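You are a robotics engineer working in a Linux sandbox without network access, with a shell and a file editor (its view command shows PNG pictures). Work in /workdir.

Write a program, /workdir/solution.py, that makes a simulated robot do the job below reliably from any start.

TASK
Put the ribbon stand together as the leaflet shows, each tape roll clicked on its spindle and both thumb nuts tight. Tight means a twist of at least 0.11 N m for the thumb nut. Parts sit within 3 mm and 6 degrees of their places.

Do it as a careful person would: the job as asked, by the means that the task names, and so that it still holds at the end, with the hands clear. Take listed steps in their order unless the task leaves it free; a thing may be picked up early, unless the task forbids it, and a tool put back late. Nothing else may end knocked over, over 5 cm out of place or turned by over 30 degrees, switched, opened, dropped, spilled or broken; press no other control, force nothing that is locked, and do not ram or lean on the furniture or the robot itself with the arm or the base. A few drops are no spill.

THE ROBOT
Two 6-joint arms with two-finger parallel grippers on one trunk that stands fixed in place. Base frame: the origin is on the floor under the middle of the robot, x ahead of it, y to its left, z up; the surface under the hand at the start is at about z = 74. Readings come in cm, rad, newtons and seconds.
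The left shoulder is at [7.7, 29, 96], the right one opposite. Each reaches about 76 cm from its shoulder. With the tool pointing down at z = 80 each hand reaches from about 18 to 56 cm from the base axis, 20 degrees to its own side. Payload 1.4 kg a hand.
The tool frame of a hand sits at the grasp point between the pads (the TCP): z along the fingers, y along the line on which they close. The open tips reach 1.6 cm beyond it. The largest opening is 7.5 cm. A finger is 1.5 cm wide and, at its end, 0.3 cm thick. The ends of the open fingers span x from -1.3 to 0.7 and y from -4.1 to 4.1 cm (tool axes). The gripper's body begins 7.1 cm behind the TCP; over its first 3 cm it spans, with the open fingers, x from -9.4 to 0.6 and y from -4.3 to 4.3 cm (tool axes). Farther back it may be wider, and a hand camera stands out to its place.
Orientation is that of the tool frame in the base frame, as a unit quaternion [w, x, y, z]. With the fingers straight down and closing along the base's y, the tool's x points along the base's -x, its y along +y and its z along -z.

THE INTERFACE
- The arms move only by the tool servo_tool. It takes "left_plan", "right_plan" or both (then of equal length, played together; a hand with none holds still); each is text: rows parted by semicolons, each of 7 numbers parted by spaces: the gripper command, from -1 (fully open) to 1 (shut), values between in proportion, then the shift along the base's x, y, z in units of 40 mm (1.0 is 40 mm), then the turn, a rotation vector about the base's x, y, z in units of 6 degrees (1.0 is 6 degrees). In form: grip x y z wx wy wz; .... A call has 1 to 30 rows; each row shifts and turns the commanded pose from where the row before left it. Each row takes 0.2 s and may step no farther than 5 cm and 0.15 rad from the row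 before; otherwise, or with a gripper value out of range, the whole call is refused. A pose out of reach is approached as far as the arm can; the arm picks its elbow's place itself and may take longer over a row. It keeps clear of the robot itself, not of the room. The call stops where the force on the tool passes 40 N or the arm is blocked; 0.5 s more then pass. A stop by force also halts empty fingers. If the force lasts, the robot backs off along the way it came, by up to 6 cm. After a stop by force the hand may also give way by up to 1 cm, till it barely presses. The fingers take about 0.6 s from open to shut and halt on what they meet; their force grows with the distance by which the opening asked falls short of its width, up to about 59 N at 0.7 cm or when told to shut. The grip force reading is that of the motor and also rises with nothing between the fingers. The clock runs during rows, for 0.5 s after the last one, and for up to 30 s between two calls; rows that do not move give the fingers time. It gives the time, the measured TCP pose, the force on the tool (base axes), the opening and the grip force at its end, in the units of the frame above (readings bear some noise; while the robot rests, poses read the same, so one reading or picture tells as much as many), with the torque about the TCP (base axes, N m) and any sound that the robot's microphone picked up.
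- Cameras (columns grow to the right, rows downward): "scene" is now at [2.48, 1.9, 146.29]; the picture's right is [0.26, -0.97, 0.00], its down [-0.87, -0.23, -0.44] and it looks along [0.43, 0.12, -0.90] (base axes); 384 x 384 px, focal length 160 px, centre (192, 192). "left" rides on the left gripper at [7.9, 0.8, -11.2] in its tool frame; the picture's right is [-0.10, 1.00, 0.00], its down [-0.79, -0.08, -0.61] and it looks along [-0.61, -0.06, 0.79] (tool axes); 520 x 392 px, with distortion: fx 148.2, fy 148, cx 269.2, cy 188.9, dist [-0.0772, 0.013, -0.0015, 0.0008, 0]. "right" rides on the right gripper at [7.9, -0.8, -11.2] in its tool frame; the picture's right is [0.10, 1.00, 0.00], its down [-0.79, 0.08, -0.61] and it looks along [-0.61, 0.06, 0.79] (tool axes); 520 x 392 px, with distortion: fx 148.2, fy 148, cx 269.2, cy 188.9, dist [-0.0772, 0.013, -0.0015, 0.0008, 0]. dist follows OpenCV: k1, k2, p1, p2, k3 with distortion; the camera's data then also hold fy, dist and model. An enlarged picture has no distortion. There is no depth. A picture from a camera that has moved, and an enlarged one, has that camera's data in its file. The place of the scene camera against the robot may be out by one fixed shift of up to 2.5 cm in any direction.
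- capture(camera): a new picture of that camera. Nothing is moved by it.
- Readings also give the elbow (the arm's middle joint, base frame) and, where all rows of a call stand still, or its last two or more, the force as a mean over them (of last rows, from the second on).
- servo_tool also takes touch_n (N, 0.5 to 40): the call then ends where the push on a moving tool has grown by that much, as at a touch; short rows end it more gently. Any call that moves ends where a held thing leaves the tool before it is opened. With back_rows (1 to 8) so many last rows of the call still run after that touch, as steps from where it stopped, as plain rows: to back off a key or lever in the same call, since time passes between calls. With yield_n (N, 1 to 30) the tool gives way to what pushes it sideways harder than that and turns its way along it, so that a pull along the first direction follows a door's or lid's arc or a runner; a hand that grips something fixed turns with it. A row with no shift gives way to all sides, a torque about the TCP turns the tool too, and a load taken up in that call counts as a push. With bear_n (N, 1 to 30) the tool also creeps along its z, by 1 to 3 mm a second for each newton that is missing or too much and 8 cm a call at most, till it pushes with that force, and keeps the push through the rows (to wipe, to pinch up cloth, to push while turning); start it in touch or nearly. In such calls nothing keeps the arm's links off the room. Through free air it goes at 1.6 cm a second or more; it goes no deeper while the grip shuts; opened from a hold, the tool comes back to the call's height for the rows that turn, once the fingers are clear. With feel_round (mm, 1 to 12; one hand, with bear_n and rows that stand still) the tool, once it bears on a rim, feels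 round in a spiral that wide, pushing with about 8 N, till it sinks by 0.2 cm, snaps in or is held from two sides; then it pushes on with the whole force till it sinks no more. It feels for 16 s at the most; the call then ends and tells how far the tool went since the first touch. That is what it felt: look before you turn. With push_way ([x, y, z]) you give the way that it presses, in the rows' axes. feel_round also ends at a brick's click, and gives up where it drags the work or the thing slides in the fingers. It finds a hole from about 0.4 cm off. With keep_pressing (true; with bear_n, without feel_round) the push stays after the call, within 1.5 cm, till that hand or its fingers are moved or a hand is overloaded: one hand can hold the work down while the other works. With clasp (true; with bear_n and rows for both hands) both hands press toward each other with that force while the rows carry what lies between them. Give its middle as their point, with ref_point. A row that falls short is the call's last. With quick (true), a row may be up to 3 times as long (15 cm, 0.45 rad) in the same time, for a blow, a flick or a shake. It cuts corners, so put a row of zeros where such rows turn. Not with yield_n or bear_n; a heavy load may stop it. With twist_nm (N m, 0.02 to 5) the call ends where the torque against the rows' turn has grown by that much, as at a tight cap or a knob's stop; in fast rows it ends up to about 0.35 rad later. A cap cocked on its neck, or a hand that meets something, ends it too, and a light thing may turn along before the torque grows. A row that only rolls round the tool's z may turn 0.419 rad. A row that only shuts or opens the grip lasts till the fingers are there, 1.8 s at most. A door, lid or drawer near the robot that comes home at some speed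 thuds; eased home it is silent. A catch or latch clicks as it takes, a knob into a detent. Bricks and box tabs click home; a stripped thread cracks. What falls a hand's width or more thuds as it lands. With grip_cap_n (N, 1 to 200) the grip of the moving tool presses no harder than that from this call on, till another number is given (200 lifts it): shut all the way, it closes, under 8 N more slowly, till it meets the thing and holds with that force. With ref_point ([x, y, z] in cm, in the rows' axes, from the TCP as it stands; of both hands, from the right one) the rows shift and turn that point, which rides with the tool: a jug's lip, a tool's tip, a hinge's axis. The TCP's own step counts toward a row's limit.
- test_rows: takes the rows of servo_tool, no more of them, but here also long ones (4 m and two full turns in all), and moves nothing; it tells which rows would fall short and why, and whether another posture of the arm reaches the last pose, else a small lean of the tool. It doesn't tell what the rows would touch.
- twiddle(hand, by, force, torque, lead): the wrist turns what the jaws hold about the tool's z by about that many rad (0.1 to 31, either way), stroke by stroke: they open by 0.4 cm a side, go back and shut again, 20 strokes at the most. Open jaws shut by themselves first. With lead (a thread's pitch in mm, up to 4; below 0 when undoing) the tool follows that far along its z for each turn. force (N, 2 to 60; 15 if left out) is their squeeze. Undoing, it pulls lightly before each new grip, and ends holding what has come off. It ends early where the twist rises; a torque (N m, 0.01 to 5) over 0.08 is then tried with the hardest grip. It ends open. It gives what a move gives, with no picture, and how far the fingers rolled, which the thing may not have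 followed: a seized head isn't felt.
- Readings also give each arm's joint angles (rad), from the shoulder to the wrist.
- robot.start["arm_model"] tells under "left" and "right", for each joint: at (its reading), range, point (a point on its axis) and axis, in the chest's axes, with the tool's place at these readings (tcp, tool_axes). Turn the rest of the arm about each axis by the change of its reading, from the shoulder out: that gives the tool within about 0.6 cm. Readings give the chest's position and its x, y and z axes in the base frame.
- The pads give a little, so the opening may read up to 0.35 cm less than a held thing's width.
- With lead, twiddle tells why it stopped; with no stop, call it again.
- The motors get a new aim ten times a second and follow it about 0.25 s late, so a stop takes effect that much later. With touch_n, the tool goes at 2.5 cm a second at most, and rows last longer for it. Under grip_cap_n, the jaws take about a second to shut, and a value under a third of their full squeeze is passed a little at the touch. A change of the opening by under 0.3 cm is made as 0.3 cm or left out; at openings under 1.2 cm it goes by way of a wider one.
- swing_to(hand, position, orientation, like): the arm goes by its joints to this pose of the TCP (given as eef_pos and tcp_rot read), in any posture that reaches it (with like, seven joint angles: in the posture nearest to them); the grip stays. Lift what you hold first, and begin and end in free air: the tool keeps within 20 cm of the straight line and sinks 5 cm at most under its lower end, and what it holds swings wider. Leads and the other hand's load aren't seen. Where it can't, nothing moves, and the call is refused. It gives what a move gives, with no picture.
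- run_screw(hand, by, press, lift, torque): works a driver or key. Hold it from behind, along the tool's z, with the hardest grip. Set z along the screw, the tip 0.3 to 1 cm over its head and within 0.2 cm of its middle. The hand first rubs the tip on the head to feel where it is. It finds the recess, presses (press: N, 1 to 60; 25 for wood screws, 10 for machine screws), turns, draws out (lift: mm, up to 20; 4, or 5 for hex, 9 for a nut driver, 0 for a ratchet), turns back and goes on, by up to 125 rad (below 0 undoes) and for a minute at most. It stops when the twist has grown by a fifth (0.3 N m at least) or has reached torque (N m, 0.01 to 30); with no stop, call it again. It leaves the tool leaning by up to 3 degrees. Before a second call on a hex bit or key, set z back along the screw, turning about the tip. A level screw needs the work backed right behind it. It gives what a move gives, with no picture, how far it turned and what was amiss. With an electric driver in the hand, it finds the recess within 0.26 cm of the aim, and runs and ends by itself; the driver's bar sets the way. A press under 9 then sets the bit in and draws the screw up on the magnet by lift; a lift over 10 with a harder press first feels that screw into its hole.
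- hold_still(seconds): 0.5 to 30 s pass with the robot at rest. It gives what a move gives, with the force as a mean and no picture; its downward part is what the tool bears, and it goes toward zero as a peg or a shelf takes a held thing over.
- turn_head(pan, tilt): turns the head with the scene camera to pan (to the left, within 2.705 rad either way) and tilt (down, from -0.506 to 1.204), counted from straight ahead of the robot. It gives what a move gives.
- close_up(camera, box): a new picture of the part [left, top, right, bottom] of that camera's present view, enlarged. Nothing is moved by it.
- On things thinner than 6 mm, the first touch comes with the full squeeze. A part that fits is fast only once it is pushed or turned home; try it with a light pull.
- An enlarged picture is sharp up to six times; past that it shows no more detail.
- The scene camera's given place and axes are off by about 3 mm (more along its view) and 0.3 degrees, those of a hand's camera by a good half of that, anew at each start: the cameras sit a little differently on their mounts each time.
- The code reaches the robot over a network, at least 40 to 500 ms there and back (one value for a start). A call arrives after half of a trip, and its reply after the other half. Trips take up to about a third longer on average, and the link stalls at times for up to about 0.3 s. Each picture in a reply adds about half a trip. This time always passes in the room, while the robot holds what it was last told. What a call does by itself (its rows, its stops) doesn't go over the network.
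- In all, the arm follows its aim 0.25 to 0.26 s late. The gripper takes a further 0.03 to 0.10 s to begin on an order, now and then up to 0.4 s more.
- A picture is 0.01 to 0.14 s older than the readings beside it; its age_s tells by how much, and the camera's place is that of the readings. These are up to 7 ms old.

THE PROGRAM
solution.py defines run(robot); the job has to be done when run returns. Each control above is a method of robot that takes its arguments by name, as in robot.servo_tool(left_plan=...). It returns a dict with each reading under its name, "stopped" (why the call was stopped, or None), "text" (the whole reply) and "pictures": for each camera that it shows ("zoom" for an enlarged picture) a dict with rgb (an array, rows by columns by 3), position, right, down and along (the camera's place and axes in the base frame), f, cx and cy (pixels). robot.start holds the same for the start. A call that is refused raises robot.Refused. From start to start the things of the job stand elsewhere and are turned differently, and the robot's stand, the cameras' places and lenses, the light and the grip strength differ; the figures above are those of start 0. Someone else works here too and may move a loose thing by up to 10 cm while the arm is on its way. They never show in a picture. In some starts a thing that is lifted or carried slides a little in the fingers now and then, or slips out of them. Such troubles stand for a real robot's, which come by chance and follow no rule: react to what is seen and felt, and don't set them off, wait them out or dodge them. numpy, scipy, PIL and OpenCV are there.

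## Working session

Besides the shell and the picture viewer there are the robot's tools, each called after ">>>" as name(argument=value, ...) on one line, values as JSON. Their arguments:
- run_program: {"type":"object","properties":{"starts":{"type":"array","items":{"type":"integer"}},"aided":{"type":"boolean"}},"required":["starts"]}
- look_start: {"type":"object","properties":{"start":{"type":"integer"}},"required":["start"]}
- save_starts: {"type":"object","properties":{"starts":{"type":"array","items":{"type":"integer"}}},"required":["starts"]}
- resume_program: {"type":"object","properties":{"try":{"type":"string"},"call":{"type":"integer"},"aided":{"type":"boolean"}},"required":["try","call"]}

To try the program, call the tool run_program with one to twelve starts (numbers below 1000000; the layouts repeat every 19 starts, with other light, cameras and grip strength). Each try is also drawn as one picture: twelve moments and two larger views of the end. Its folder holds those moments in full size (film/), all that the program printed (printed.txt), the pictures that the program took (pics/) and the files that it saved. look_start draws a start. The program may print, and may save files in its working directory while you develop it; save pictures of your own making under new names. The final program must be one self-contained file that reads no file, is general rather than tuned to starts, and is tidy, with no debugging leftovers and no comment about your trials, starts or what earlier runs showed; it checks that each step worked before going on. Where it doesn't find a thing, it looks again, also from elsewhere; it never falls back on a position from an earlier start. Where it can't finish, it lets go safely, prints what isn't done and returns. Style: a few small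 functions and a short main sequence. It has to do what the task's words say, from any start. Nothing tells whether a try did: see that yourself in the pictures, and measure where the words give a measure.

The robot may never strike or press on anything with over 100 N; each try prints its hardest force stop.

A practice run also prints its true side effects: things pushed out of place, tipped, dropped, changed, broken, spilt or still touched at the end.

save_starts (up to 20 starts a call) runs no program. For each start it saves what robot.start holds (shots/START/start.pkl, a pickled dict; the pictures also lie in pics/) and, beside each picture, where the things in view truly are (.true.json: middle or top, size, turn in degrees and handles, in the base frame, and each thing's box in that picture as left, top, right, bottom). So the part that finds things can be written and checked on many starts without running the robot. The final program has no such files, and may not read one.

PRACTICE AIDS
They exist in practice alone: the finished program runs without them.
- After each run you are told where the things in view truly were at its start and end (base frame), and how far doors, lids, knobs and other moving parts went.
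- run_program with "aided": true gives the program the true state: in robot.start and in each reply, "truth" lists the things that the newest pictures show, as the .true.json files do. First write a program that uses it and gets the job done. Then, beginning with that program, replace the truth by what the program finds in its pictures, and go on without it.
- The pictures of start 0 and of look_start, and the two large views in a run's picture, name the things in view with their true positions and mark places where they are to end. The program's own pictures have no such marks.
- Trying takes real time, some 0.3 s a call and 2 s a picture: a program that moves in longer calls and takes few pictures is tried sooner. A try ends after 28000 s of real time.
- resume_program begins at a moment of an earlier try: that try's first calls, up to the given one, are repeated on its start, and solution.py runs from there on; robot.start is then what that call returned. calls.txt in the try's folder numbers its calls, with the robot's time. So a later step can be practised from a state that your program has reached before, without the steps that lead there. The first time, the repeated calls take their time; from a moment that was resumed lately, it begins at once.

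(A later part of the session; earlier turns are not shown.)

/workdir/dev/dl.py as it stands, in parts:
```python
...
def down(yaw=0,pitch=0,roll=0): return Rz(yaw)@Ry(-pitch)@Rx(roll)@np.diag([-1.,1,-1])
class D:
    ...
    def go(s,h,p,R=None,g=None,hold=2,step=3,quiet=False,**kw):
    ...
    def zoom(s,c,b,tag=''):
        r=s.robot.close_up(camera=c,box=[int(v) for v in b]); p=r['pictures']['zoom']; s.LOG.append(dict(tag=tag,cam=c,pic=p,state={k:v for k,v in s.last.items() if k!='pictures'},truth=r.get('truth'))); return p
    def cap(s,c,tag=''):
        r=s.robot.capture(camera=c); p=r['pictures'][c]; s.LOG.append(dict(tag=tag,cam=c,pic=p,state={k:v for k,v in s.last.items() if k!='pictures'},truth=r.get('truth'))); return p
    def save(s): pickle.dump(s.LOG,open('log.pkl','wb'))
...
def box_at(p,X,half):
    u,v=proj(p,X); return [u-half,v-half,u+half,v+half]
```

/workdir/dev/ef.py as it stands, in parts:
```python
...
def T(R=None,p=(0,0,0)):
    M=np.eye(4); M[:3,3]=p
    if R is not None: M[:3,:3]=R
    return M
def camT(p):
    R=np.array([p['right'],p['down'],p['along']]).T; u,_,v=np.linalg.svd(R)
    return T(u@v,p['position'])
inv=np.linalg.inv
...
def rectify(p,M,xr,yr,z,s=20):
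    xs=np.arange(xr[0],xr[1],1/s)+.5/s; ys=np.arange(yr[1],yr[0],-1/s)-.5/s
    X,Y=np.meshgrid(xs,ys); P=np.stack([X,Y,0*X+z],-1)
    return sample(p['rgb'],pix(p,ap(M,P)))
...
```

View /workdir/tmp/a.png

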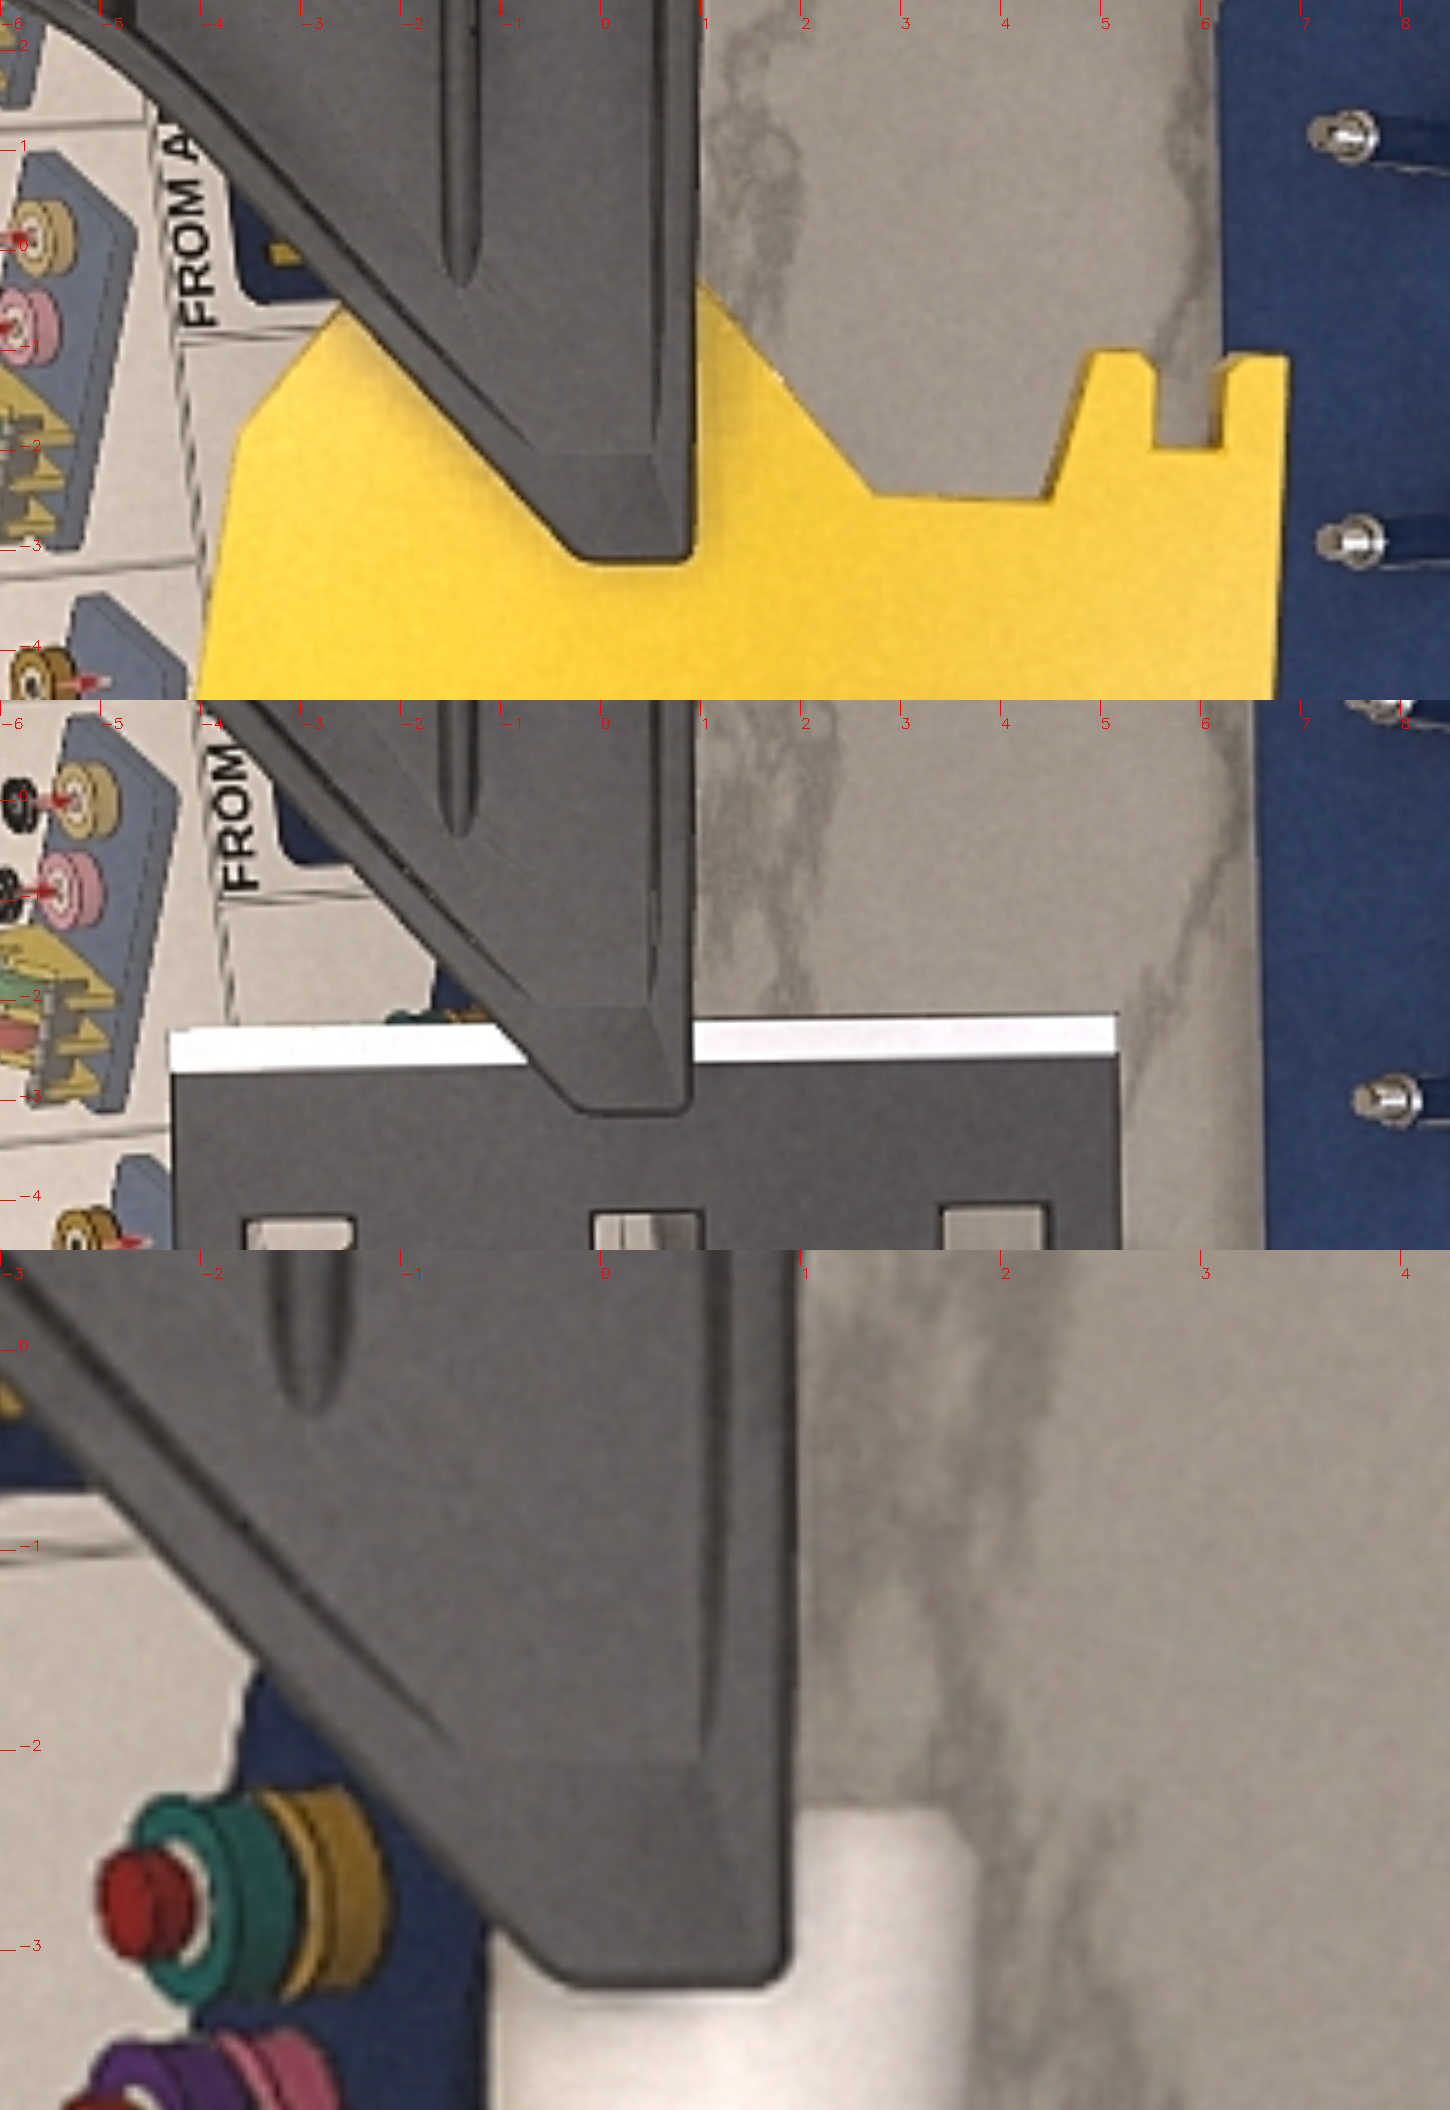

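```bash
cd /workdir; cat > tmp/m3.py <<'E'
import sys; sys.path.insert(0,'/workdir/dev')
from ef import *; from dl import *
L=pickle.load(open('/workdir/runs/007_start6/log.pkl','rb'))
ims=[]
for k,w,xr,yr,s,ang in ((3,0.5,(-5,7.5),(-7,-3),100,-2.0),(10,0.3,(-5,7.5),(-5.5,-1.5),100,0.9),(17,0,(-2.5,3.75),(-5.4,-2.2),200,0)):
    e=L[k]; p=e['pic']; st=e['state']
    H=T(rot(st,'right'),st['right_eef_pos'])
    F=H@T(np.array([[1,0,0],[0,0,-1],[0,1,0]]).T*1.0)@T(Rz(ang))
    M=inv(camT(p))@F
    rgb=rectify(p,M,xr,yr,w,s); im=rgb[:,:,::-1].copy()
    ims.append(im)
    if k==3:
        xr,yr=(-5,7.5),(-7,1); rgb=rectify(p,M,xr,yr,w,s).astype(float)
        m=((rgb[...,0]-rgb[...,2]>100)&(rgb[...,0]>225)).astype(np.uint8)
        c=max(cv2.findContours(m,0,1)[0],key=cv2.contourArea); c=cv2.approxPolyDP(c,4,True)[:,0]
        P=np.c_[xr[0]+c[:,0]/s,yr[1]-c[:,1]/s]; print(np.round(P,2).tolist())
cv2.imwrite('/workdir/tmp/a.png',np.vstack(ims))
E
python3 tmp/m3.py
```

```text
[[-3.55, -1.94], [-3.93, -4.97], [-2.33, -5.02], [-2.28, -5.11], [-2.3, -6.09], [-2.21, -6.18], [3.08, -6.15], [3.39, -6.2], [3.44, -6.15], [3.45, -5.02], [6.64, -5.05], [6.83, -5.0], [6.85, -0.85], [6.49, -0.87], [6.33, -1.03], [6.32, -1.77], [6.22, -1.83], [5.58, -1.82], [5.57, -1.06], [5.41, -0.86], [5.02, -0.87], [4.64, -2.34], [4.56, -2.41], [2.82, -2.39], [1.97, -1.45], [1.79, -1.17], [1.57, -1.0], [1.46, -1.78], [1.3, -1.86], [1.38, -1.96], [1.3, -2.06], [1.31, -2.77], [1.11, -2.85], [1.05, -3.06], [0.89, -3.15], [-0.01, -3.18], [-0.22, -3.08], [-1.02, -2.27], [-1.06, -2.38], [-1.2, -2.3], [-1.19, -2.19], [-1.11, -2.17], [-1.22, -2.07], [-1.26, -2.16], [-1.72, -1.72], [-1.99, -1.54], [-2.05, -1.39], [-2.17, -1.26], [-2.22, -1.3], [-2.46, -1.02], [-2.49, -0.87], [-2.64, -0.84]]
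```

View /workdir/tmp/a.png

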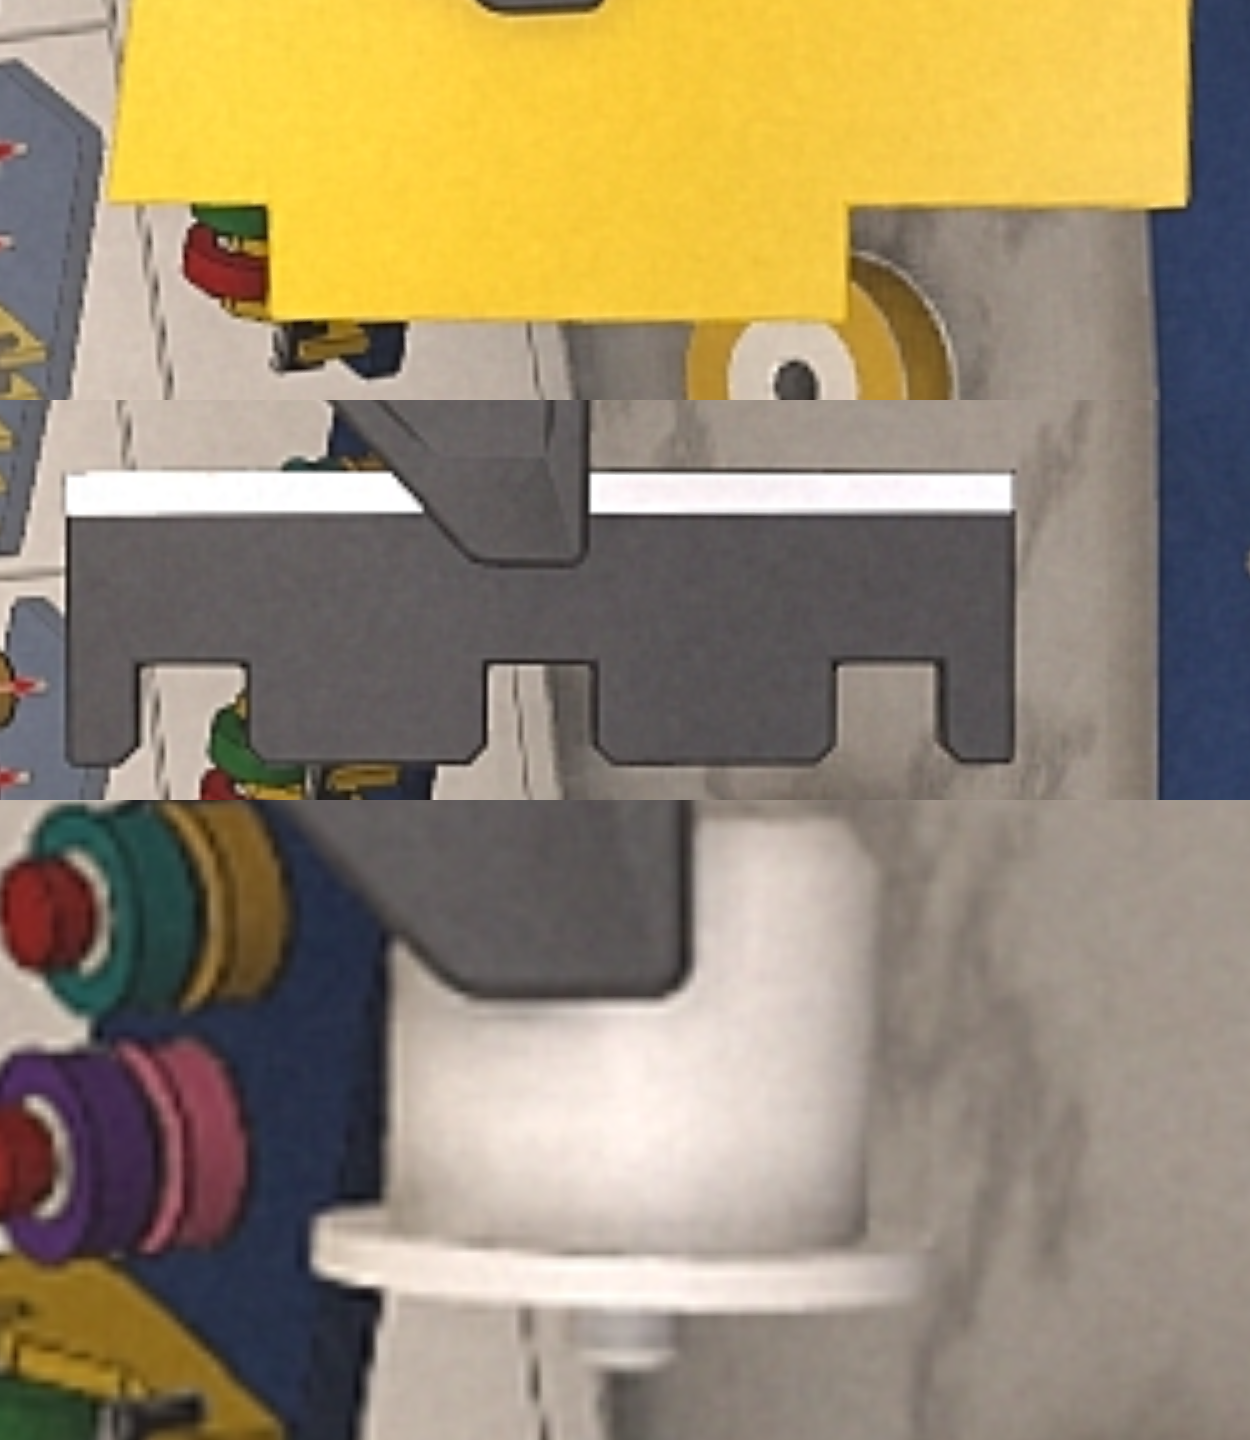

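```bash
cd /workdir
cat > solution.py <<'E'
import sys; sys.path.insert(0,'/workdir/dev')
from dl import *
def run(robot):
    d=D(robot)
    d.go('left',[22,50,100],down(),quiet=True)
    d.go('right',[22,-50,100],down(),quiet=True)
    r=robot.turn_head(pan=0.05,tilt=1.1); d.last=r
    p=d.cap('scene','full')
    b=[t for t in d.LOG[0]['truth'] if 'base' in t['name']][0]
    d.zoom('scene',box_at(p,[48,5,75],80),'mid')
    for x in (32,62):
        for y in (30,3,-24):
            d.zoom('scene',box_at(p,[x,y,75],42),'tile')
    d.zoom('scene',box_at(p,[b['centre'][0]+26,b['centre'][1]-3,86],48),'leaf')
    d.save()
E
```

```text
(no output)
```

>>> run_program(starts=[10,11,12,13,14,15,16,17,18,1000], aided=true)

```text
start 10: the program ran to its end; ended at 14 s after 12 calls; force stops 0; side effects: none; picture: runs/008_start10/film.png
truly, at the start (base frame, cm): ribbon stand base middle [50.5, 1.0, 78.3], turned -90.0 degrees; stand cheek middle [56.5, -17.9, 77.7], turned -92.0 degrees; stand cheek middle [56.4, -22.1, 77.7], turned -92.0 degrees; stand cheek middle [56.3, -26.3, 77.7], turned -92.0 degrees; tear bar middle [47.8, -22.9, 76.5], turned -92.0 degrees; tape spindle middle [43.1, -18.7, 77.0], turned -92.0 degrees; tape spindle middle [42.9, -26.2, 77.0], turned -92.0 degrees; pink ribbon spool middle [57.9, 20.5, 75.1], turned -101.0 degrees; gold ribbon spool middle [38.3, 19.1, 75.1], turned -168.0 degrees; purple ribbon spool middle [42.3, 29.4, 75.1], turned -162.0 degrees; teal ribbon spool middle [53.7, 29.9, 75.1], turned 73.0 degrees; spacer ring middle [37.1, -18.6, 77.0], turned -92.0 degrees; spacer ring middle [36.9, -26.1, 77.0], turned -92.0 degrees; red tape roll middle [31.6, 0.4, 74.9], turned -1.0 degrees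; green tape roll middle [32.6, -9.4, 74.9], turned -85.0 degrees; thumb nut middle [61.0, 10.8, 74.9], turned -114.0 degrees
truly, at the end (base frame, cm): ribbon stand base middle [50.5, 1.0, 78.3], turned -90.0 degrees; stand cheek middle [56.5, -17.9, 77.7], turned -92.0 degrees; stand cheek middle [56.4, -22.1, 77.7], turned -92.0 degrees; stand cheek middle [56.3, -26.3, 77.7], turned -92.0 degrees; tear bar middle [47.8, -22.9, 76.5], turned -92.0 degrees; tape spindle middle [43.1, -18.7, 77.0], turned -92.0 degrees; tape spindle middle [42.9, -26.2, 77.0], turned -92.0 degrees; pink ribbon spool middle [57.9, 20.5, 75.1], turned -101.0 degrees; gold ribbon spool middle [38.3, 19.1, 75.1], turned -168.0 degrees; purple ribbon spool middle [42.3, 29.4, 75.1], turned -162.0 degrees; teal ribbon spool middle [53.7, 29.9, 75.1], turned 73.0 degrees; spacer ring middle [37.1, -18.6, 77.0], turned -92.0 degrees; spacer ring middle [36.9, -26.1, 77.0], turned -92.0 degrees; red tape roll middle [31.6, 0.4, 74.9], turned -1.0 degrees; green tape roll middle [32.6, -9.4, 74.9], turned -85.0 degrees; thumb nut middle [61.0, 10.8, 74.9], turned -114.0 degrees

start 11: the program ran to its end; ended at 8 s after 12 calls; force stops 0; side effects: none; picture: runs/008_start11/film.png
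truly, at the start (base frame, cm): ribbon stand base middle [44.3, 5.0, 78.3], turned -91.0 degrees; stand cheek middle [46.5, -13.9, 77.7], turned -93.0 degrees; stand cheek middle [46.3, -18.1, 77.7], turned -93.0 degrees; stand cheek middle [46.1, -22.3, 77.7], turned -93.0 degrees; tear bar middle [37.7, -18.6, 76.5], turned -93.0 degrees; tape spindle middle [33.1, -14.4, 77.0], turned -93.0 degrees; tape spindle middle [32.7, -21.9, 77.0], turned -93.0 degrees; pink ribbon spool middle [63.4, 35.7, 75.1], turned 66.0 degrees; gold ribbon spool middle [46.9, 25.7, 75.1], turned -165.0 degrees; purple ribbon spool middle [29.3, 15.9, 75.1], turned 158.0 degrees; teal ribbon spool middle [58.0, 3.3, 75.1], turned -55.0 degrees; spacer ring middle [27.1, -14.1, 77.0], turned -93.0 degrees; spacer ring middle [26.7, -21.6, 77.0], turned -93.0 degrees; red tape roll middle [34.6, 25.3, 74.9], turned 0.0 degrees; green tape roll middle [27.8, 0.7, 74.9], turned 172.0 degrees; thumb nut middle [26.1, 25.6, 74.9], turned -100.0 degrees
truly, at the end (base frame, cm): ribbon stand base middle [44.3, 5.0, 78.3], turned -91.0 degrees; stand cheek middle [46.5, -13.9, 77.7], turned -93.0 degrees; stand cheek middle [46.3, -18.1, 77.7], turned -93.0 degrees; stand cheek middle [46.1, -22.3, 77.7], turned -93.0 degrees; tear bar middle [37.7, -18.6, 76.5], turned -93.0 degrees; tape spindle middle [33.1, -14.4, 77.0], turned -93.0 degrees; tape spindle middle [32.7, -21.9, 77.0], turned -93.0 degrees; pink ribbon spool middle [63.4, 35.7, 75.1], turned 66.0 degrees; gold ribbon spool middle [46.9, 25.7, 75.1], turned -165.0 degrees; purple ribbon spool middle [29.3, 15.9, 75.1], turned 158.0 degrees; teal ribbon spool middle [58.0, 3.3, 75.1], turned -55.0 degrees; spacer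 ring middle [27.1, -14.1, 77.0], turned -93.0 degrees; spacer ring middle [26.7, -21.6, 77.0], turned -93.0 degrees; red tape roll middle [34.6, 25.3, 74.9], turned 0.0 degrees; green tape roll middle [27.8, 0.7, 74.9], turned 172.0 degrees; thumb nut middle [26.1, 25.6, 74.9], turned -100.0 degrees

start 12: the program ran to its end; ended at 10 s after 12 calls; force stops 0; side effects: none; picture: runs/008_start12/film.png
truly, at the start (base frame, cm): ribbon stand base middle [46.5, 14.5, 78.3], turned -91.0 degrees; stand cheek middle [48.0, -4.9, 77.7], turned -88.0 degrees; stand cheek middle [48.1, -9.0, 77.7], turned -88.0 degrees; stand cheek middle [48.3, -13.2, 77.7], turned -88.0 degrees; tear bar middle [39.6, -10.4, 76.5], turned -88.0 degrees; tape spindle middle [34.6, -6.6, 77.0], turned -88.0 degrees; tape spindle middle [35.0, -14.1, 77.0], turned -88.0 degrees; pink ribbon spool middle [48.8, 34.6, 75.1], turned 158.0 degrees; gold ribbon spool middle [60.2, 12.4, 75.1], turned -154.0 degrees; purple ribbon spool middle [44.6, 47.9, 75.1], turned -57.0 degrees; teal ribbon spool middle [34.1, 8.6, 75.1], turned 4.0 degrees; spacer ring middle [28.6, -6.9, 77.0], turned -88.0 degrees; spacer ring middle [29.0, -14.4, 77.0], turned -88.0 degrees; red tape roll middle [24.8, 12.0, 74.9], turned -23.0 degrees; green tape roll middle [26.2, 22.7, 74.9], turned 35.0 degrees; thumb nut middle [60.5, 19.8, 74.9], turned -61.0 degrees
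truly, at the end (base frame, cm): ribbon stand base middle [46.5, 14.5, 78.3], turned -91.0 degrees; stand cheek middle [48.0, -4.9, 77.7], turned -88.0 degrees; stand cheek middle [48.1, -9.0, 77.7], turned -88.0 degrees; stand cheek middle [48.3, -13.2, 77.7], turned -88.0 degrees; tear bar middle [39.6, -10.4, 76.5], turned -88.0 degrees; tape spindle middle [34.6, -6.6, 77.0], turned -88.0 degrees; tape spindle middle [35.0, -14.1, 77.0], turned -88.0 degrees; pink ribbon spool middle [48.8, 34.6, 75.1], turned 158.0 degrees; gold ribbon spool middle [60.2, 12.4, 75.1], turned -154.0 degrees; purple ribbon spool middle [44.6, 47.9, 75.1], turned -57.0 degrees; teal ribbon spool middle [34.1, 8.6, 75.1], turned 4.0 degrees; spacer ring middle [28.6, -6.9, 77.0], turned -88.0 degrees; spacer ring middle [29.0, -14.4, 77.0], turned -88.0 degrees; red tape roll middle [24.8, 12.0, 74.9], turned -23.0 degrees; green tape roll middle [26.2, 22.7, 74.9], turned 35.0 degrees; thumb nut middle [60.5, 19.8, 74.9], turned -61.0 degrees

start 13: the program ran to its end; ended at 11 s after 12 calls; force stops 0; side effects: none; picture: runs/008_start13/film.png
truly, at the start (base frame, cm): ribbon stand base middle [40.5, 1.0, 78.3], turned -90.0 degrees; stand cheek middle [44.5, -16.9, 77.7], turned -88.0 degrees; stand cheek middle [44.6, -21.1, 77.7], turned -88.0 degrees; stand cheek middle [44.7, -25.3, 77.7], turned -88.0 degrees; tear bar middle [36.0, -22.4, 76.5], turned -88.0 degrees; tape spindle middle [31.1, -18.5, 77.0], turned -88.0 degrees; tape spindle middle [31.3, -26.0, 77.0], turned -88.0 degrees; pink ribbon spool middle [57.1, 28.5, 75.1], turned 40.0 degrees; gold ribbon spool middle [44.7, 22.4, 75.1], turned 150.0 degrees; purple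 ribbon spool middle [36.1, 24.3, 75.1], turned 3.0 degrees; teal ribbon spool middle [53.3, -2.8, 75.1], turned 83.0 degrees; spacer ring middle [25.1, -18.6, 77.0], turned -88.0 degrees; spacer ring middle [25.3, -26.1, 77.0], turned -88.0 degrees; red tape roll middle [23.3, 24.1, 74.9], turned -55.0 degrees; green tape roll middle [22.6, -4.6, 74.9], turned 1.0 degrees; thumb nut middle [21.3, 14.7, 74.9], turned -35.0 degrees
truly, at the end (base frame, cm): ribbon stand base middle [40.5, 1.0, 78.3], turned -90.0 degrees; stand cheek middle [44.5, -16.9, 77.7], turned -88.0 degrees; stand cheek middle [44.6, -21.1, 77.7], turned -88.0 degrees; stand cheek middle [44.7, -25.3, 77.7], turned -88.0 degrees; tear bar middle [36.0, -22.4, 76.5], turned -88.0 degrees; tape spindle middle [31.1, -18.5, 77.0], turned -88.0 degrees; tape spindle middle [31.3, -26.0, 77.0], turned -88.0 degrees; pink ribbon spool middle [57.1, 28.5, 75.1], turned 40.0 degrees; gold ribbon spool middle [44.7, 22.4, 75.1], turned 150.0 degrees; purple ribbon spool middle [36.1, 24.3, 75.1], turned 3.0 degrees; teal ribbon spool middle [53.3, -2.8, 75.1], turned 83.0 degrees; spacer ring middle [25.1, -18.6, 77.0], turned -88.0 degrees; spacer ring middle [25.3, -26.1, 77.0], turned -88.0 degrees; red tape roll middle [23.3, 24.1, 74.9], turned -55.0 degrees; green tape roll middle [22.6, -4.6, 74.9], turned 1.0 degrees; thumb nut middle [21.3, 14.7, 74.9], turned -35.0 degrees

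start 14: the program ran to its end; ended at 12 s after 12 calls; force stops 0; side effects: none; picture: runs/008_start14/film.png
truly, at the start (base frame, cm): ribbon stand base middle [44.4, 0.7, 78.3], turned -86.0 degrees; stand cheek middle [46.8, -19.2, 77.7], turned -91.0 degrees; stand cheek middle [46.7, -23.4, 77.7], turned -91.0 degrees; stand cheek middle [46.6, -27.6, 77.7], turned -91.0 degrees; tear bar middle [38.1, -24.3, 76.5], turned -91.0 degrees; tape spindle middle [33.4, -20.2, 77.0], turned -91.0 degrees; tape spindle middle [33.2, -27.7, 77.0], turned -91.0 degrees; pink ribbon spool middle [66.7, 28.1, 75.1], turned -92.0 degrees; gold ribbon spool middle [28.6, 6.3, 75.1], turned 148.0 degrees; purple ribbon spool middle [50.7, 30.0, 75.1], turned 124.0 degrees; teal ribbon spool middle [57.0, 20.7, 75.1], turned 79.0 degrees; spacer ring middle [27.4, -20.1, 77.0], turned -91.0 degrees; spacer ring middle [27.2, -27.6, 77.0], turned -91.0 degrees; red tape roll middle [28.2, 17.8, 74.9], turned 41.0 degrees; green tape roll middle [59.3, -11.5, 74.9], turned 179.0 degrees; thumb nut middle [57.7, 9.3, 74.9], turned 113.0 degrees
truly, at the end (base frame, cm): ribbon stand base middle [44.4, 0.7, 78.3], turned -86.0 degrees; stand cheek middle [46.8, -19.2, 77.7], turned -91.0 degrees; stand cheek middle [46.7, -23.4, 77.7], turned -91.0 degrees; stand cheek middle [46.6, -27.6, 77.7], turned -91.0 degrees; tear bar middle [38.1, -24.3, 76.5], turned -91.0 degrees; tape spindle middle [33.4, -20.2, 77.0], turned -91.0 degrees; tape spindle middle [33.2, -27.7, 77.0], turned -91.0 degrees; pink ribbon spool middle [66.7, 28.1, 75.1], turned -92.0 degrees; gold ribbon spool middle [28.6, 6.3, 75.1], turned 148.0 degrees; purple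 ribbon spool middle [50.7, 30.0, 75.1], turned 124.0 degrees; teal ribbon spool middle [57.0, 20.7, 75.1], turned 79.0 degrees; spacer ring middle [27.4, -20.1, 77.0], turned -91.0 degrees; spacer ring middle [27.2, -27.6, 77.0], turned -91.0 degrees; red tape roll middle [28.2, 17.8, 74.9], turned 41.0 degrees; green tape roll middle [59.3, -11.5, 74.9], turned 179.0 degrees; thumb nut middle [57.7, 9.3, 74.9], turned 113.0 degrees

start 15: the program ran to its end; ended at 7 s after 12 calls; force stops 0; side effects: none; picture: runs/008_start15/film.png
truly, at the start (base frame, cm): ribbon stand base middle [44.6, 4.0, 78.3], turned -88.0 degrees; stand cheek middle [47.2, -14.4, 77.7], turned -86.0 degrees; stand cheek middle [47.4, -18.6, 77.7], turned -86.0 degrees; stand cheek middle [47.7, -22.8, 77.7], turned -86.0 degrees; tear bar middle [38.9, -20.1, 76.5], turned -86.0 degrees; tape spindle middle [33.9, -16.5, 77.0], turned -86.0 degrees; tape spindle middle [34.3, -23.9, 77.0], turned -86.0 degrees; pink ribbon spool middle [40.2, 37.6, 75.1], turned 119.0 degrees; gold ribbon spool middle [61.2, 36.0, 75.1], turned 127.0 degrees; purple ribbon spool middle [26.5, 29.7, 75.1], turned 146.0 degrees; teal ribbon spool middle [26.9, 19.3, 75.1], turned -142.0 degrees; spacer ring middle [27.9, -16.8, 77.0], turned -86.0 degrees; spacer ring middle [28.4, -24.3, 77.0], turned -86.0 degrees; red tape roll middle [57.6, 14.4, 74.9], turned 75.0 degrees; green tape roll middle [31.0, 8.4, 74.9], turned 136.0 degrees; thumb nut middle [64.1, 27.0, 74.9], turned -97.0 degrees
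truly, at the end (base frame, cm): ribbon stand base middle [44.6, 4.0, 78.3], turned -88.0 degrees; stand cheek middle [47.2, -14.4, 77.7], turned -86.0 degrees; stand cheek middle [47.4, -18.6, 77.7], turned -86.0 degrees; stand cheek middle [47.7, -22.8, 77.7], turned -86.0 degrees; tear bar middle [38.9, -20.1, 76.5], turned -86.0 degrees; tape spindle middle [33.9, -16.5, 77.0], turned -86.0 degrees; tape spindle middle [34.3, -23.9, 77.0], turned -86.0 degrees; pink ribbon spool middle [40.2, 37.6, 75.1], turned 119.0 degrees; gold ribbon spool middle [61.2, 36.0, 75.1], turned 127.0 degrees; purple ribbon spool middle [26.5, 29.7, 75.1], turned 146.0 degrees; teal ribbon spool middle [26.9, 19.3, 75.1], turned -142.0 degrees; spacer ring middle [27.9, -16.8, 77.0], turned -86.0 degrees; spacer ring middle [28.4, -24.3, 77.0], turned -86.0 degrees; red tape roll middle [57.6, 14.4, 74.9], turned 75.0 degrees; green tape roll middle [31.0, 8.4, 74.9], turned 136.0 degrees; thumb nut middle [64.1, 27.0, 74.9], turned -97.0 degrees

start 16: the program ran to its end; ended at 11 s after 12 calls; force stops 0; side effects: none; picture: runs/008_start16/film.png
truly, at the start (base frame, cm): ribbon stand base middle [38.9, 13.8, 78.3], turned -98.0 degrees; stand cheek middle [42.7, -8.5, 77.7], turned -91.0 degrees; stand cheek middle [42.6, -12.7, 77.7], turned -91.0 degrees; stand cheek middle [42.5, -16.9, 77.7], turned -91.0 degrees; tear bar middle [34.0, -13.5, 76.5], turned -91.0 degrees; tape spindle middle [29.2, -9.4, 77.0], turned -91.0 degrees; tape spindle middle [29.1, -16.9, 77.0], turned -91.0 degrees; pink ribbon spool middle [36.0, 43.5, 75.1], turned -84.0 degrees; gold ribbon spool middle [55.1, 37.8, 75.1], turned -146.0 degrees; purple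 ribbon spool middle [37.4, 33.6, 75.1], turned 154.0 degrees; teal ribbon spool middle [56.9, 14.1, 75.1], turned -77.0 degrees; spacer ring middle [23.2, -9.2, 77.0], turned -91.0 degrees; spacer ring middle [23.1, -16.7, 77.0], turned -91.0 degrees; red tape roll middle [22.6, 15.6, 74.9], turned 159.0 degrees; green tape roll middle [21.9, 5.2, 74.9], turned -147.0 degrees; thumb nut middle [25.7, 23.7, 74.9], turned -64.0 degrees
truly, at the end (base frame, cm): ribbon stand base middle [38.9, 13.8, 78.3], turned -98.0 degrees; stand cheek middle [42.7, -8.5, 77.7], turned -91.0 degrees; stand cheek middle [42.6, -12.7, 77.7], turned -91.0 degrees; stand cheek middle [42.5, -16.9, 77.7], turned -91.0 degrees; tear bar middle [34.0, -13.5, 76.5], turned -91.0 degrees; tape spindle middle [29.2, -9.4, 77.0], turned -91.0 degrees; tape spindle middle [29.1, -16.9, 77.0], turned -91.0 degrees; pink ribbon spool middle [36.0, 43.5, 75.1], turned -84.0 degrees; gold ribbon spool middle [55.1, 37.8, 75.1], turned -146.0 degrees; purple ribbon spool middle [37.4, 33.6, 75.1], turned 154.0 degrees; teal ribbon spool middle [56.9, 14.1, 75.1], turned -77.0 degrees; spacer ring middle [23.2, -9.2, 77.0], turned -91.0 degrees; spacer ring middle [23.1, -16.7, 77.0], turned -91.0 degrees; red tape roll middle [22.6, 15.6, 74.9], turned 159.0 degrees; green tape roll middle [21.9, 5.2, 74.9], turned -147.0 degrees; thumb nut middle [25.7, 23.7, 74.9], turned -64.0 degrees

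start 17: the program ran to its end; ended at 9 s after 12 calls; force stops 0; side effects: none; picture: runs/008_start17/film.png
truly, at the start (base frame, cm): ribbon stand base middle [50.5, 1.0, 78.3], turned -90.0 degrees; stand cheek middle [48.4, -20.9, 77.7], turned -93.0 degrees; stand cheek middle [48.2, -25.1, 77.7], turned -93.0 degrees; stand cheek middle [47.9, -29.3, 77.7], turned -93.0 degrees; tear bar middle [39.5, -25.6, 76.5], turned -93.0 degrees; tape spindle middle [34.9, -21.4, 77.0], turned -93.0 degrees; tape spindle middle [34.5, -28.8, 77.0], turned -93.0 degrees; pink ribbon spool middle [38.7, 21.7, 75.1], turned -65.0 degrees; gold ribbon spool middle [48.3, 32.3, 75.1], turned -154.0 degrees; purple ribbon spool middle [62.3, 27.6, 75.1], turned -145.0 degrees; teal ribbon spool middle [65.4, 1.0, 75.1], turned -44.0 degrees; spacer ring middle [29.0, -21.0, 77.0], turned -93.0 degrees; spacer ring middle [28.5, -28.5, 77.0], turned -93.0 degrees; red tape roll middle [29.4, 0.3, 74.9], turned 20.0 degrees; green tape roll middle [38.3, -8.1, 74.9], turned 12.0 degrees; thumb nut middle [30.3, 8.8, 74.9], turned 142.0 degrees
truly, at the end (base frame, cm): ribbon stand base middle [50.5, 1.0, 78.3], turned -90.0 degrees; stand cheek middle [48.4, -20.9, 77.7], turned -93.0 degrees; stand cheek middle [48.2, -25.1, 77.7], turned -93.0 degrees; stand cheek middle [47.9, -29.3, 77.7], turned -93.0 degrees; tear bar middle [39.5, -25.6, 76.5], turned -93.0 degrees; tape spindle middle [34.9, -21.4, 77.0], turned -93.0 degrees; tape spindle middle [34.5, -28.8, 77.0], turned -93.0 degrees; pink ribbon spool middle [38.7, 21.7, 75.1], turned -65.0 degrees; gold ribbon spool middle [48.3, 32.3, 75.1], turned -154.0 degrees; purple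 ribbon spool middle [62.3, 27.6, 75.1], turned -145.0 degrees; teal ribbon spool middle [65.4, 1.0, 75.1], turned -44.0 degrees; spacer ring middle [29.0, -21.0, 77.0], turned -93.0 degrees; spacer ring middle [28.5, -28.5, 77.0], turned -93.0 degrees; red tape roll middle [29.4, 0.3, 74.9], turned 20.0 degrees; green tape roll middle [38.3, -8.1, 74.9], turned 12.0 degrees; thumb nut middle [30.3, 8.8, 74.9], turned 142.0 degrees

start 18: the program ran to its end; ended at 15 s after 12 calls; force stops 0; side effects: none; picture: runs/008_start18/film.png
truly, at the start (base frame, cm): ribbon stand base middle [47.9, 11.6, 78.3], turned 109.0 degrees; stand cheek middle [53.6, -9.9, 77.7], turned -96.0 degrees; stand cheek middle [53.1, -14.1, 77.7], turned -96.0 degrees; stand cheek middle [52.7, -18.2, 77.7], turned -96.0 degrees; tear bar middle [44.5, -14.1, 76.5], turned -96.0 degrees; tape spindle middle [40.2, -9.6, 77.0], turned -96.0 degrees; tape spindle middle [39.3, -17.0, 77.0], turned -96.0 degrees; pink ribbon spool middle [53.0, 43.1, 75.1], turned -73.0 degrees; gold ribbon spool middle [44.5, 33.8, 75.1], turned -60.0 degrees; purple ribbon spool middle [31.9, 33.2, 75.1], turned 145.0 degrees; teal ribbon spool middle [58.6, 31.8, 75.1], turned 173.0 degrees; spacer ring middle [34.2, -8.9, 77.0], turned -96.0 degrees; spacer ring middle [33.3, -16.3, 77.0], turned -96.0 degrees; red tape roll middle [26.4, 12.6, 74.9], turned -16.0 degrees; green tape roll middle [29.9, 1.1, 74.9], turned -91.0 degrees; thumb nut middle [33.8, 16.1, 74.9], turned -172.0 degrees
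truly, at the end (base frame, cm): ribbon stand base middle [47.9, 11.6, 78.3], turned 109.0 degrees; stand cheek middle [53.6, -9.9, 77.7], turned -96.0 degrees; stand cheek middle [53.1, -14.1, 77.7], turned -96.0 degrees; stand cheek middle [52.7, -18.2, 77.7], turned -96.0 degrees; tear bar middle [44.5, -14.1, 76.5], turned -96.0 degrees; tape spindle middle [40.2, -9.6, 77.0], turned -96.0 degrees; tape spindle middle [39.3, -17.0, 77.0], turned -96.0 degrees; pink ribbon spool middle [53.0, 43.1, 75.1], turned -73.0 degrees; gold ribbon spool middle [44.5, 33.8, 75.1], turned -60.0 degrees; purple ribbon spool middle [31.9, 33.2, 75.1], turned 145.0 degrees; teal ribbon spool middle [58.6, 31.8, 75.1], turned 173.0 degrees; spacer ring middle [34.2, -8.9, 77.0], turned -96.0 degrees; spacer ring middle [33.3, -16.3, 77.0], turned -96.0 degrees; red tape roll middle [26.4, 12.6, 74.9], turned -16.0 degrees; green tape roll middle [29.9, 1.1, 74.9], turned -91.0 degrees; thumb nut middle [33.8, 16.1, 74.9], turned -172.0 degrees

start 1000: the program ran to its end; ended at 14 s after 12 calls; force stops 0; side effects: none; picture: runs/008_start1000/film.png
truly, at the start (base frame, cm): ribbon stand base middle [46.5, 14.5, 78.3], turned -91.0 degrees; stand cheek middle [48.0, -4.9, 77.7], turned -88.0 degrees; stand cheek middle [48.1, -9.1, 77.7], turned -88.0 degrees; stand cheek middle [48.3, -13.3, 77.7], turned -88.0 degrees; tear bar middle [39.6, -10.4, 76.5], turned -88.0 degrees; tape spindle middle [34.6, -6.6, 77.0], turned -88.0 degrees; tape spindle middle [34.9, -14.1, 77.0], turned -88.0 degrees; pink ribbon spool middle [48.8, 34.5, 75.1], turned 158.0 degrees; gold ribbon spool middle [60.2, 12.4, 75.1], turned -154.0 degrees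; purple ribbon spool middle [44.7, 47.8, 75.1], turned -57.0 degrees; teal ribbon spool middle [34.1, 8.6, 75.1], turned 4.0 degrees; spacer ring middle [28.6, -6.9, 77.0], turned -88.0 degrees; spacer ring middle [29.0, -14.4, 77.0], turned -88.0 degrees; red tape roll middle [24.8, 12.0, 74.9], turned -23.0 degrees; green tape roll middle [26.2, 22.7, 74.9], turned 35.0 degrees; thumb nut middle [60.6, 19.7, 74.9], turned -61.0 degrees
truly, at the end (base frame, cm): ribbon stand base middle [46.5, 14.5, 78.3], turned -91.0 degrees; stand cheek middle [48.0, -4.9, 77.7], turned -88.0 degrees; stand cheek middle [48.1, -9.1, 77.7], turned -88.0 degrees; stand cheek middle [48.3, -13.3, 77.7], turned -88.0 degrees; tear bar middle [39.6, -10.4, 76.5], turned -88.0 degrees; tape spindle middle [34.6, -6.6, 77.0], turned -88.0 degrees; tape spindle middle [34.9, -14.1, 77.0], turned -88.0 degrees; pink ribbon spool middle [48.8, 34.5, 75.1], turned 158.0 degrees; gold ribbon spool middle [60.2, 12.4, 75.1], turned -154.0 degrees; purple ribbon spool middle [44.7, 47.8, 75.1], turned -57.0 degrees; teal ribbon spool middle [34.1, 8.6, 75.1], turned 4.0 degrees; spacer ring middle [28.6, -6.9, 77.0], turned -88.0 degrees; spacer ring middle [29.0, -14.4, 77.0], turned -88.0 degrees; red tape roll middle [24.8, 12.0, 74.9], turned -23.0 degrees; green tape roll middle [26.2, 22.7, 74.9], turned 35.0 degrees; thumb nut middle [60.6, 19.7, 74.9], turned -61.0 degrees
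```

```bash
cd /workdir
cat > tmp/m4.py <<'E'
import sys; sys.path.insert(0,'/workdir/dev')
from ef import *; from dl import *
ims=[]
for i in (0,2,4,8,12,18):
    L=pickle.load(open(f'/workdir/runs/{"005" if i<10 else "008"}_start{i}/log.pkl','rb'))
    F=T(Rz(-90))
    im=None
    for e in L[:2]:
        p=e['pic']; M=inv(camT(p))@F
        r=rectify(p,M,(-62,42),(10,92),74.5,6)
        m=rectify(dict(p,rgb=np.pad(np.ones((380,380),np.uint8),2)),M,(-62,42),(10,92),74.5,6)>0
        im=r if im is None else np.where(m[...,None],r,im)
    im=im[:,:,::-1].copy()
    for y in (30,-30):
        for r in (49,62): cv2.circle(im,(int((62-y)*6),int((92-6)*6)),r*6,(0,255,255) if y>0 else (255,255,0),1)
    cv2.putText(im,str(i),(5,25),0,0.8,(0,0,255),2); ims.append(im)
cv2.imwrite('/workdir/tmp/a.png',np.vstack([np.hstack(ims[:3]),np.hstack(ims[3:])]))
E
python3 tmp/m4.py
```

```text
(no output)
```

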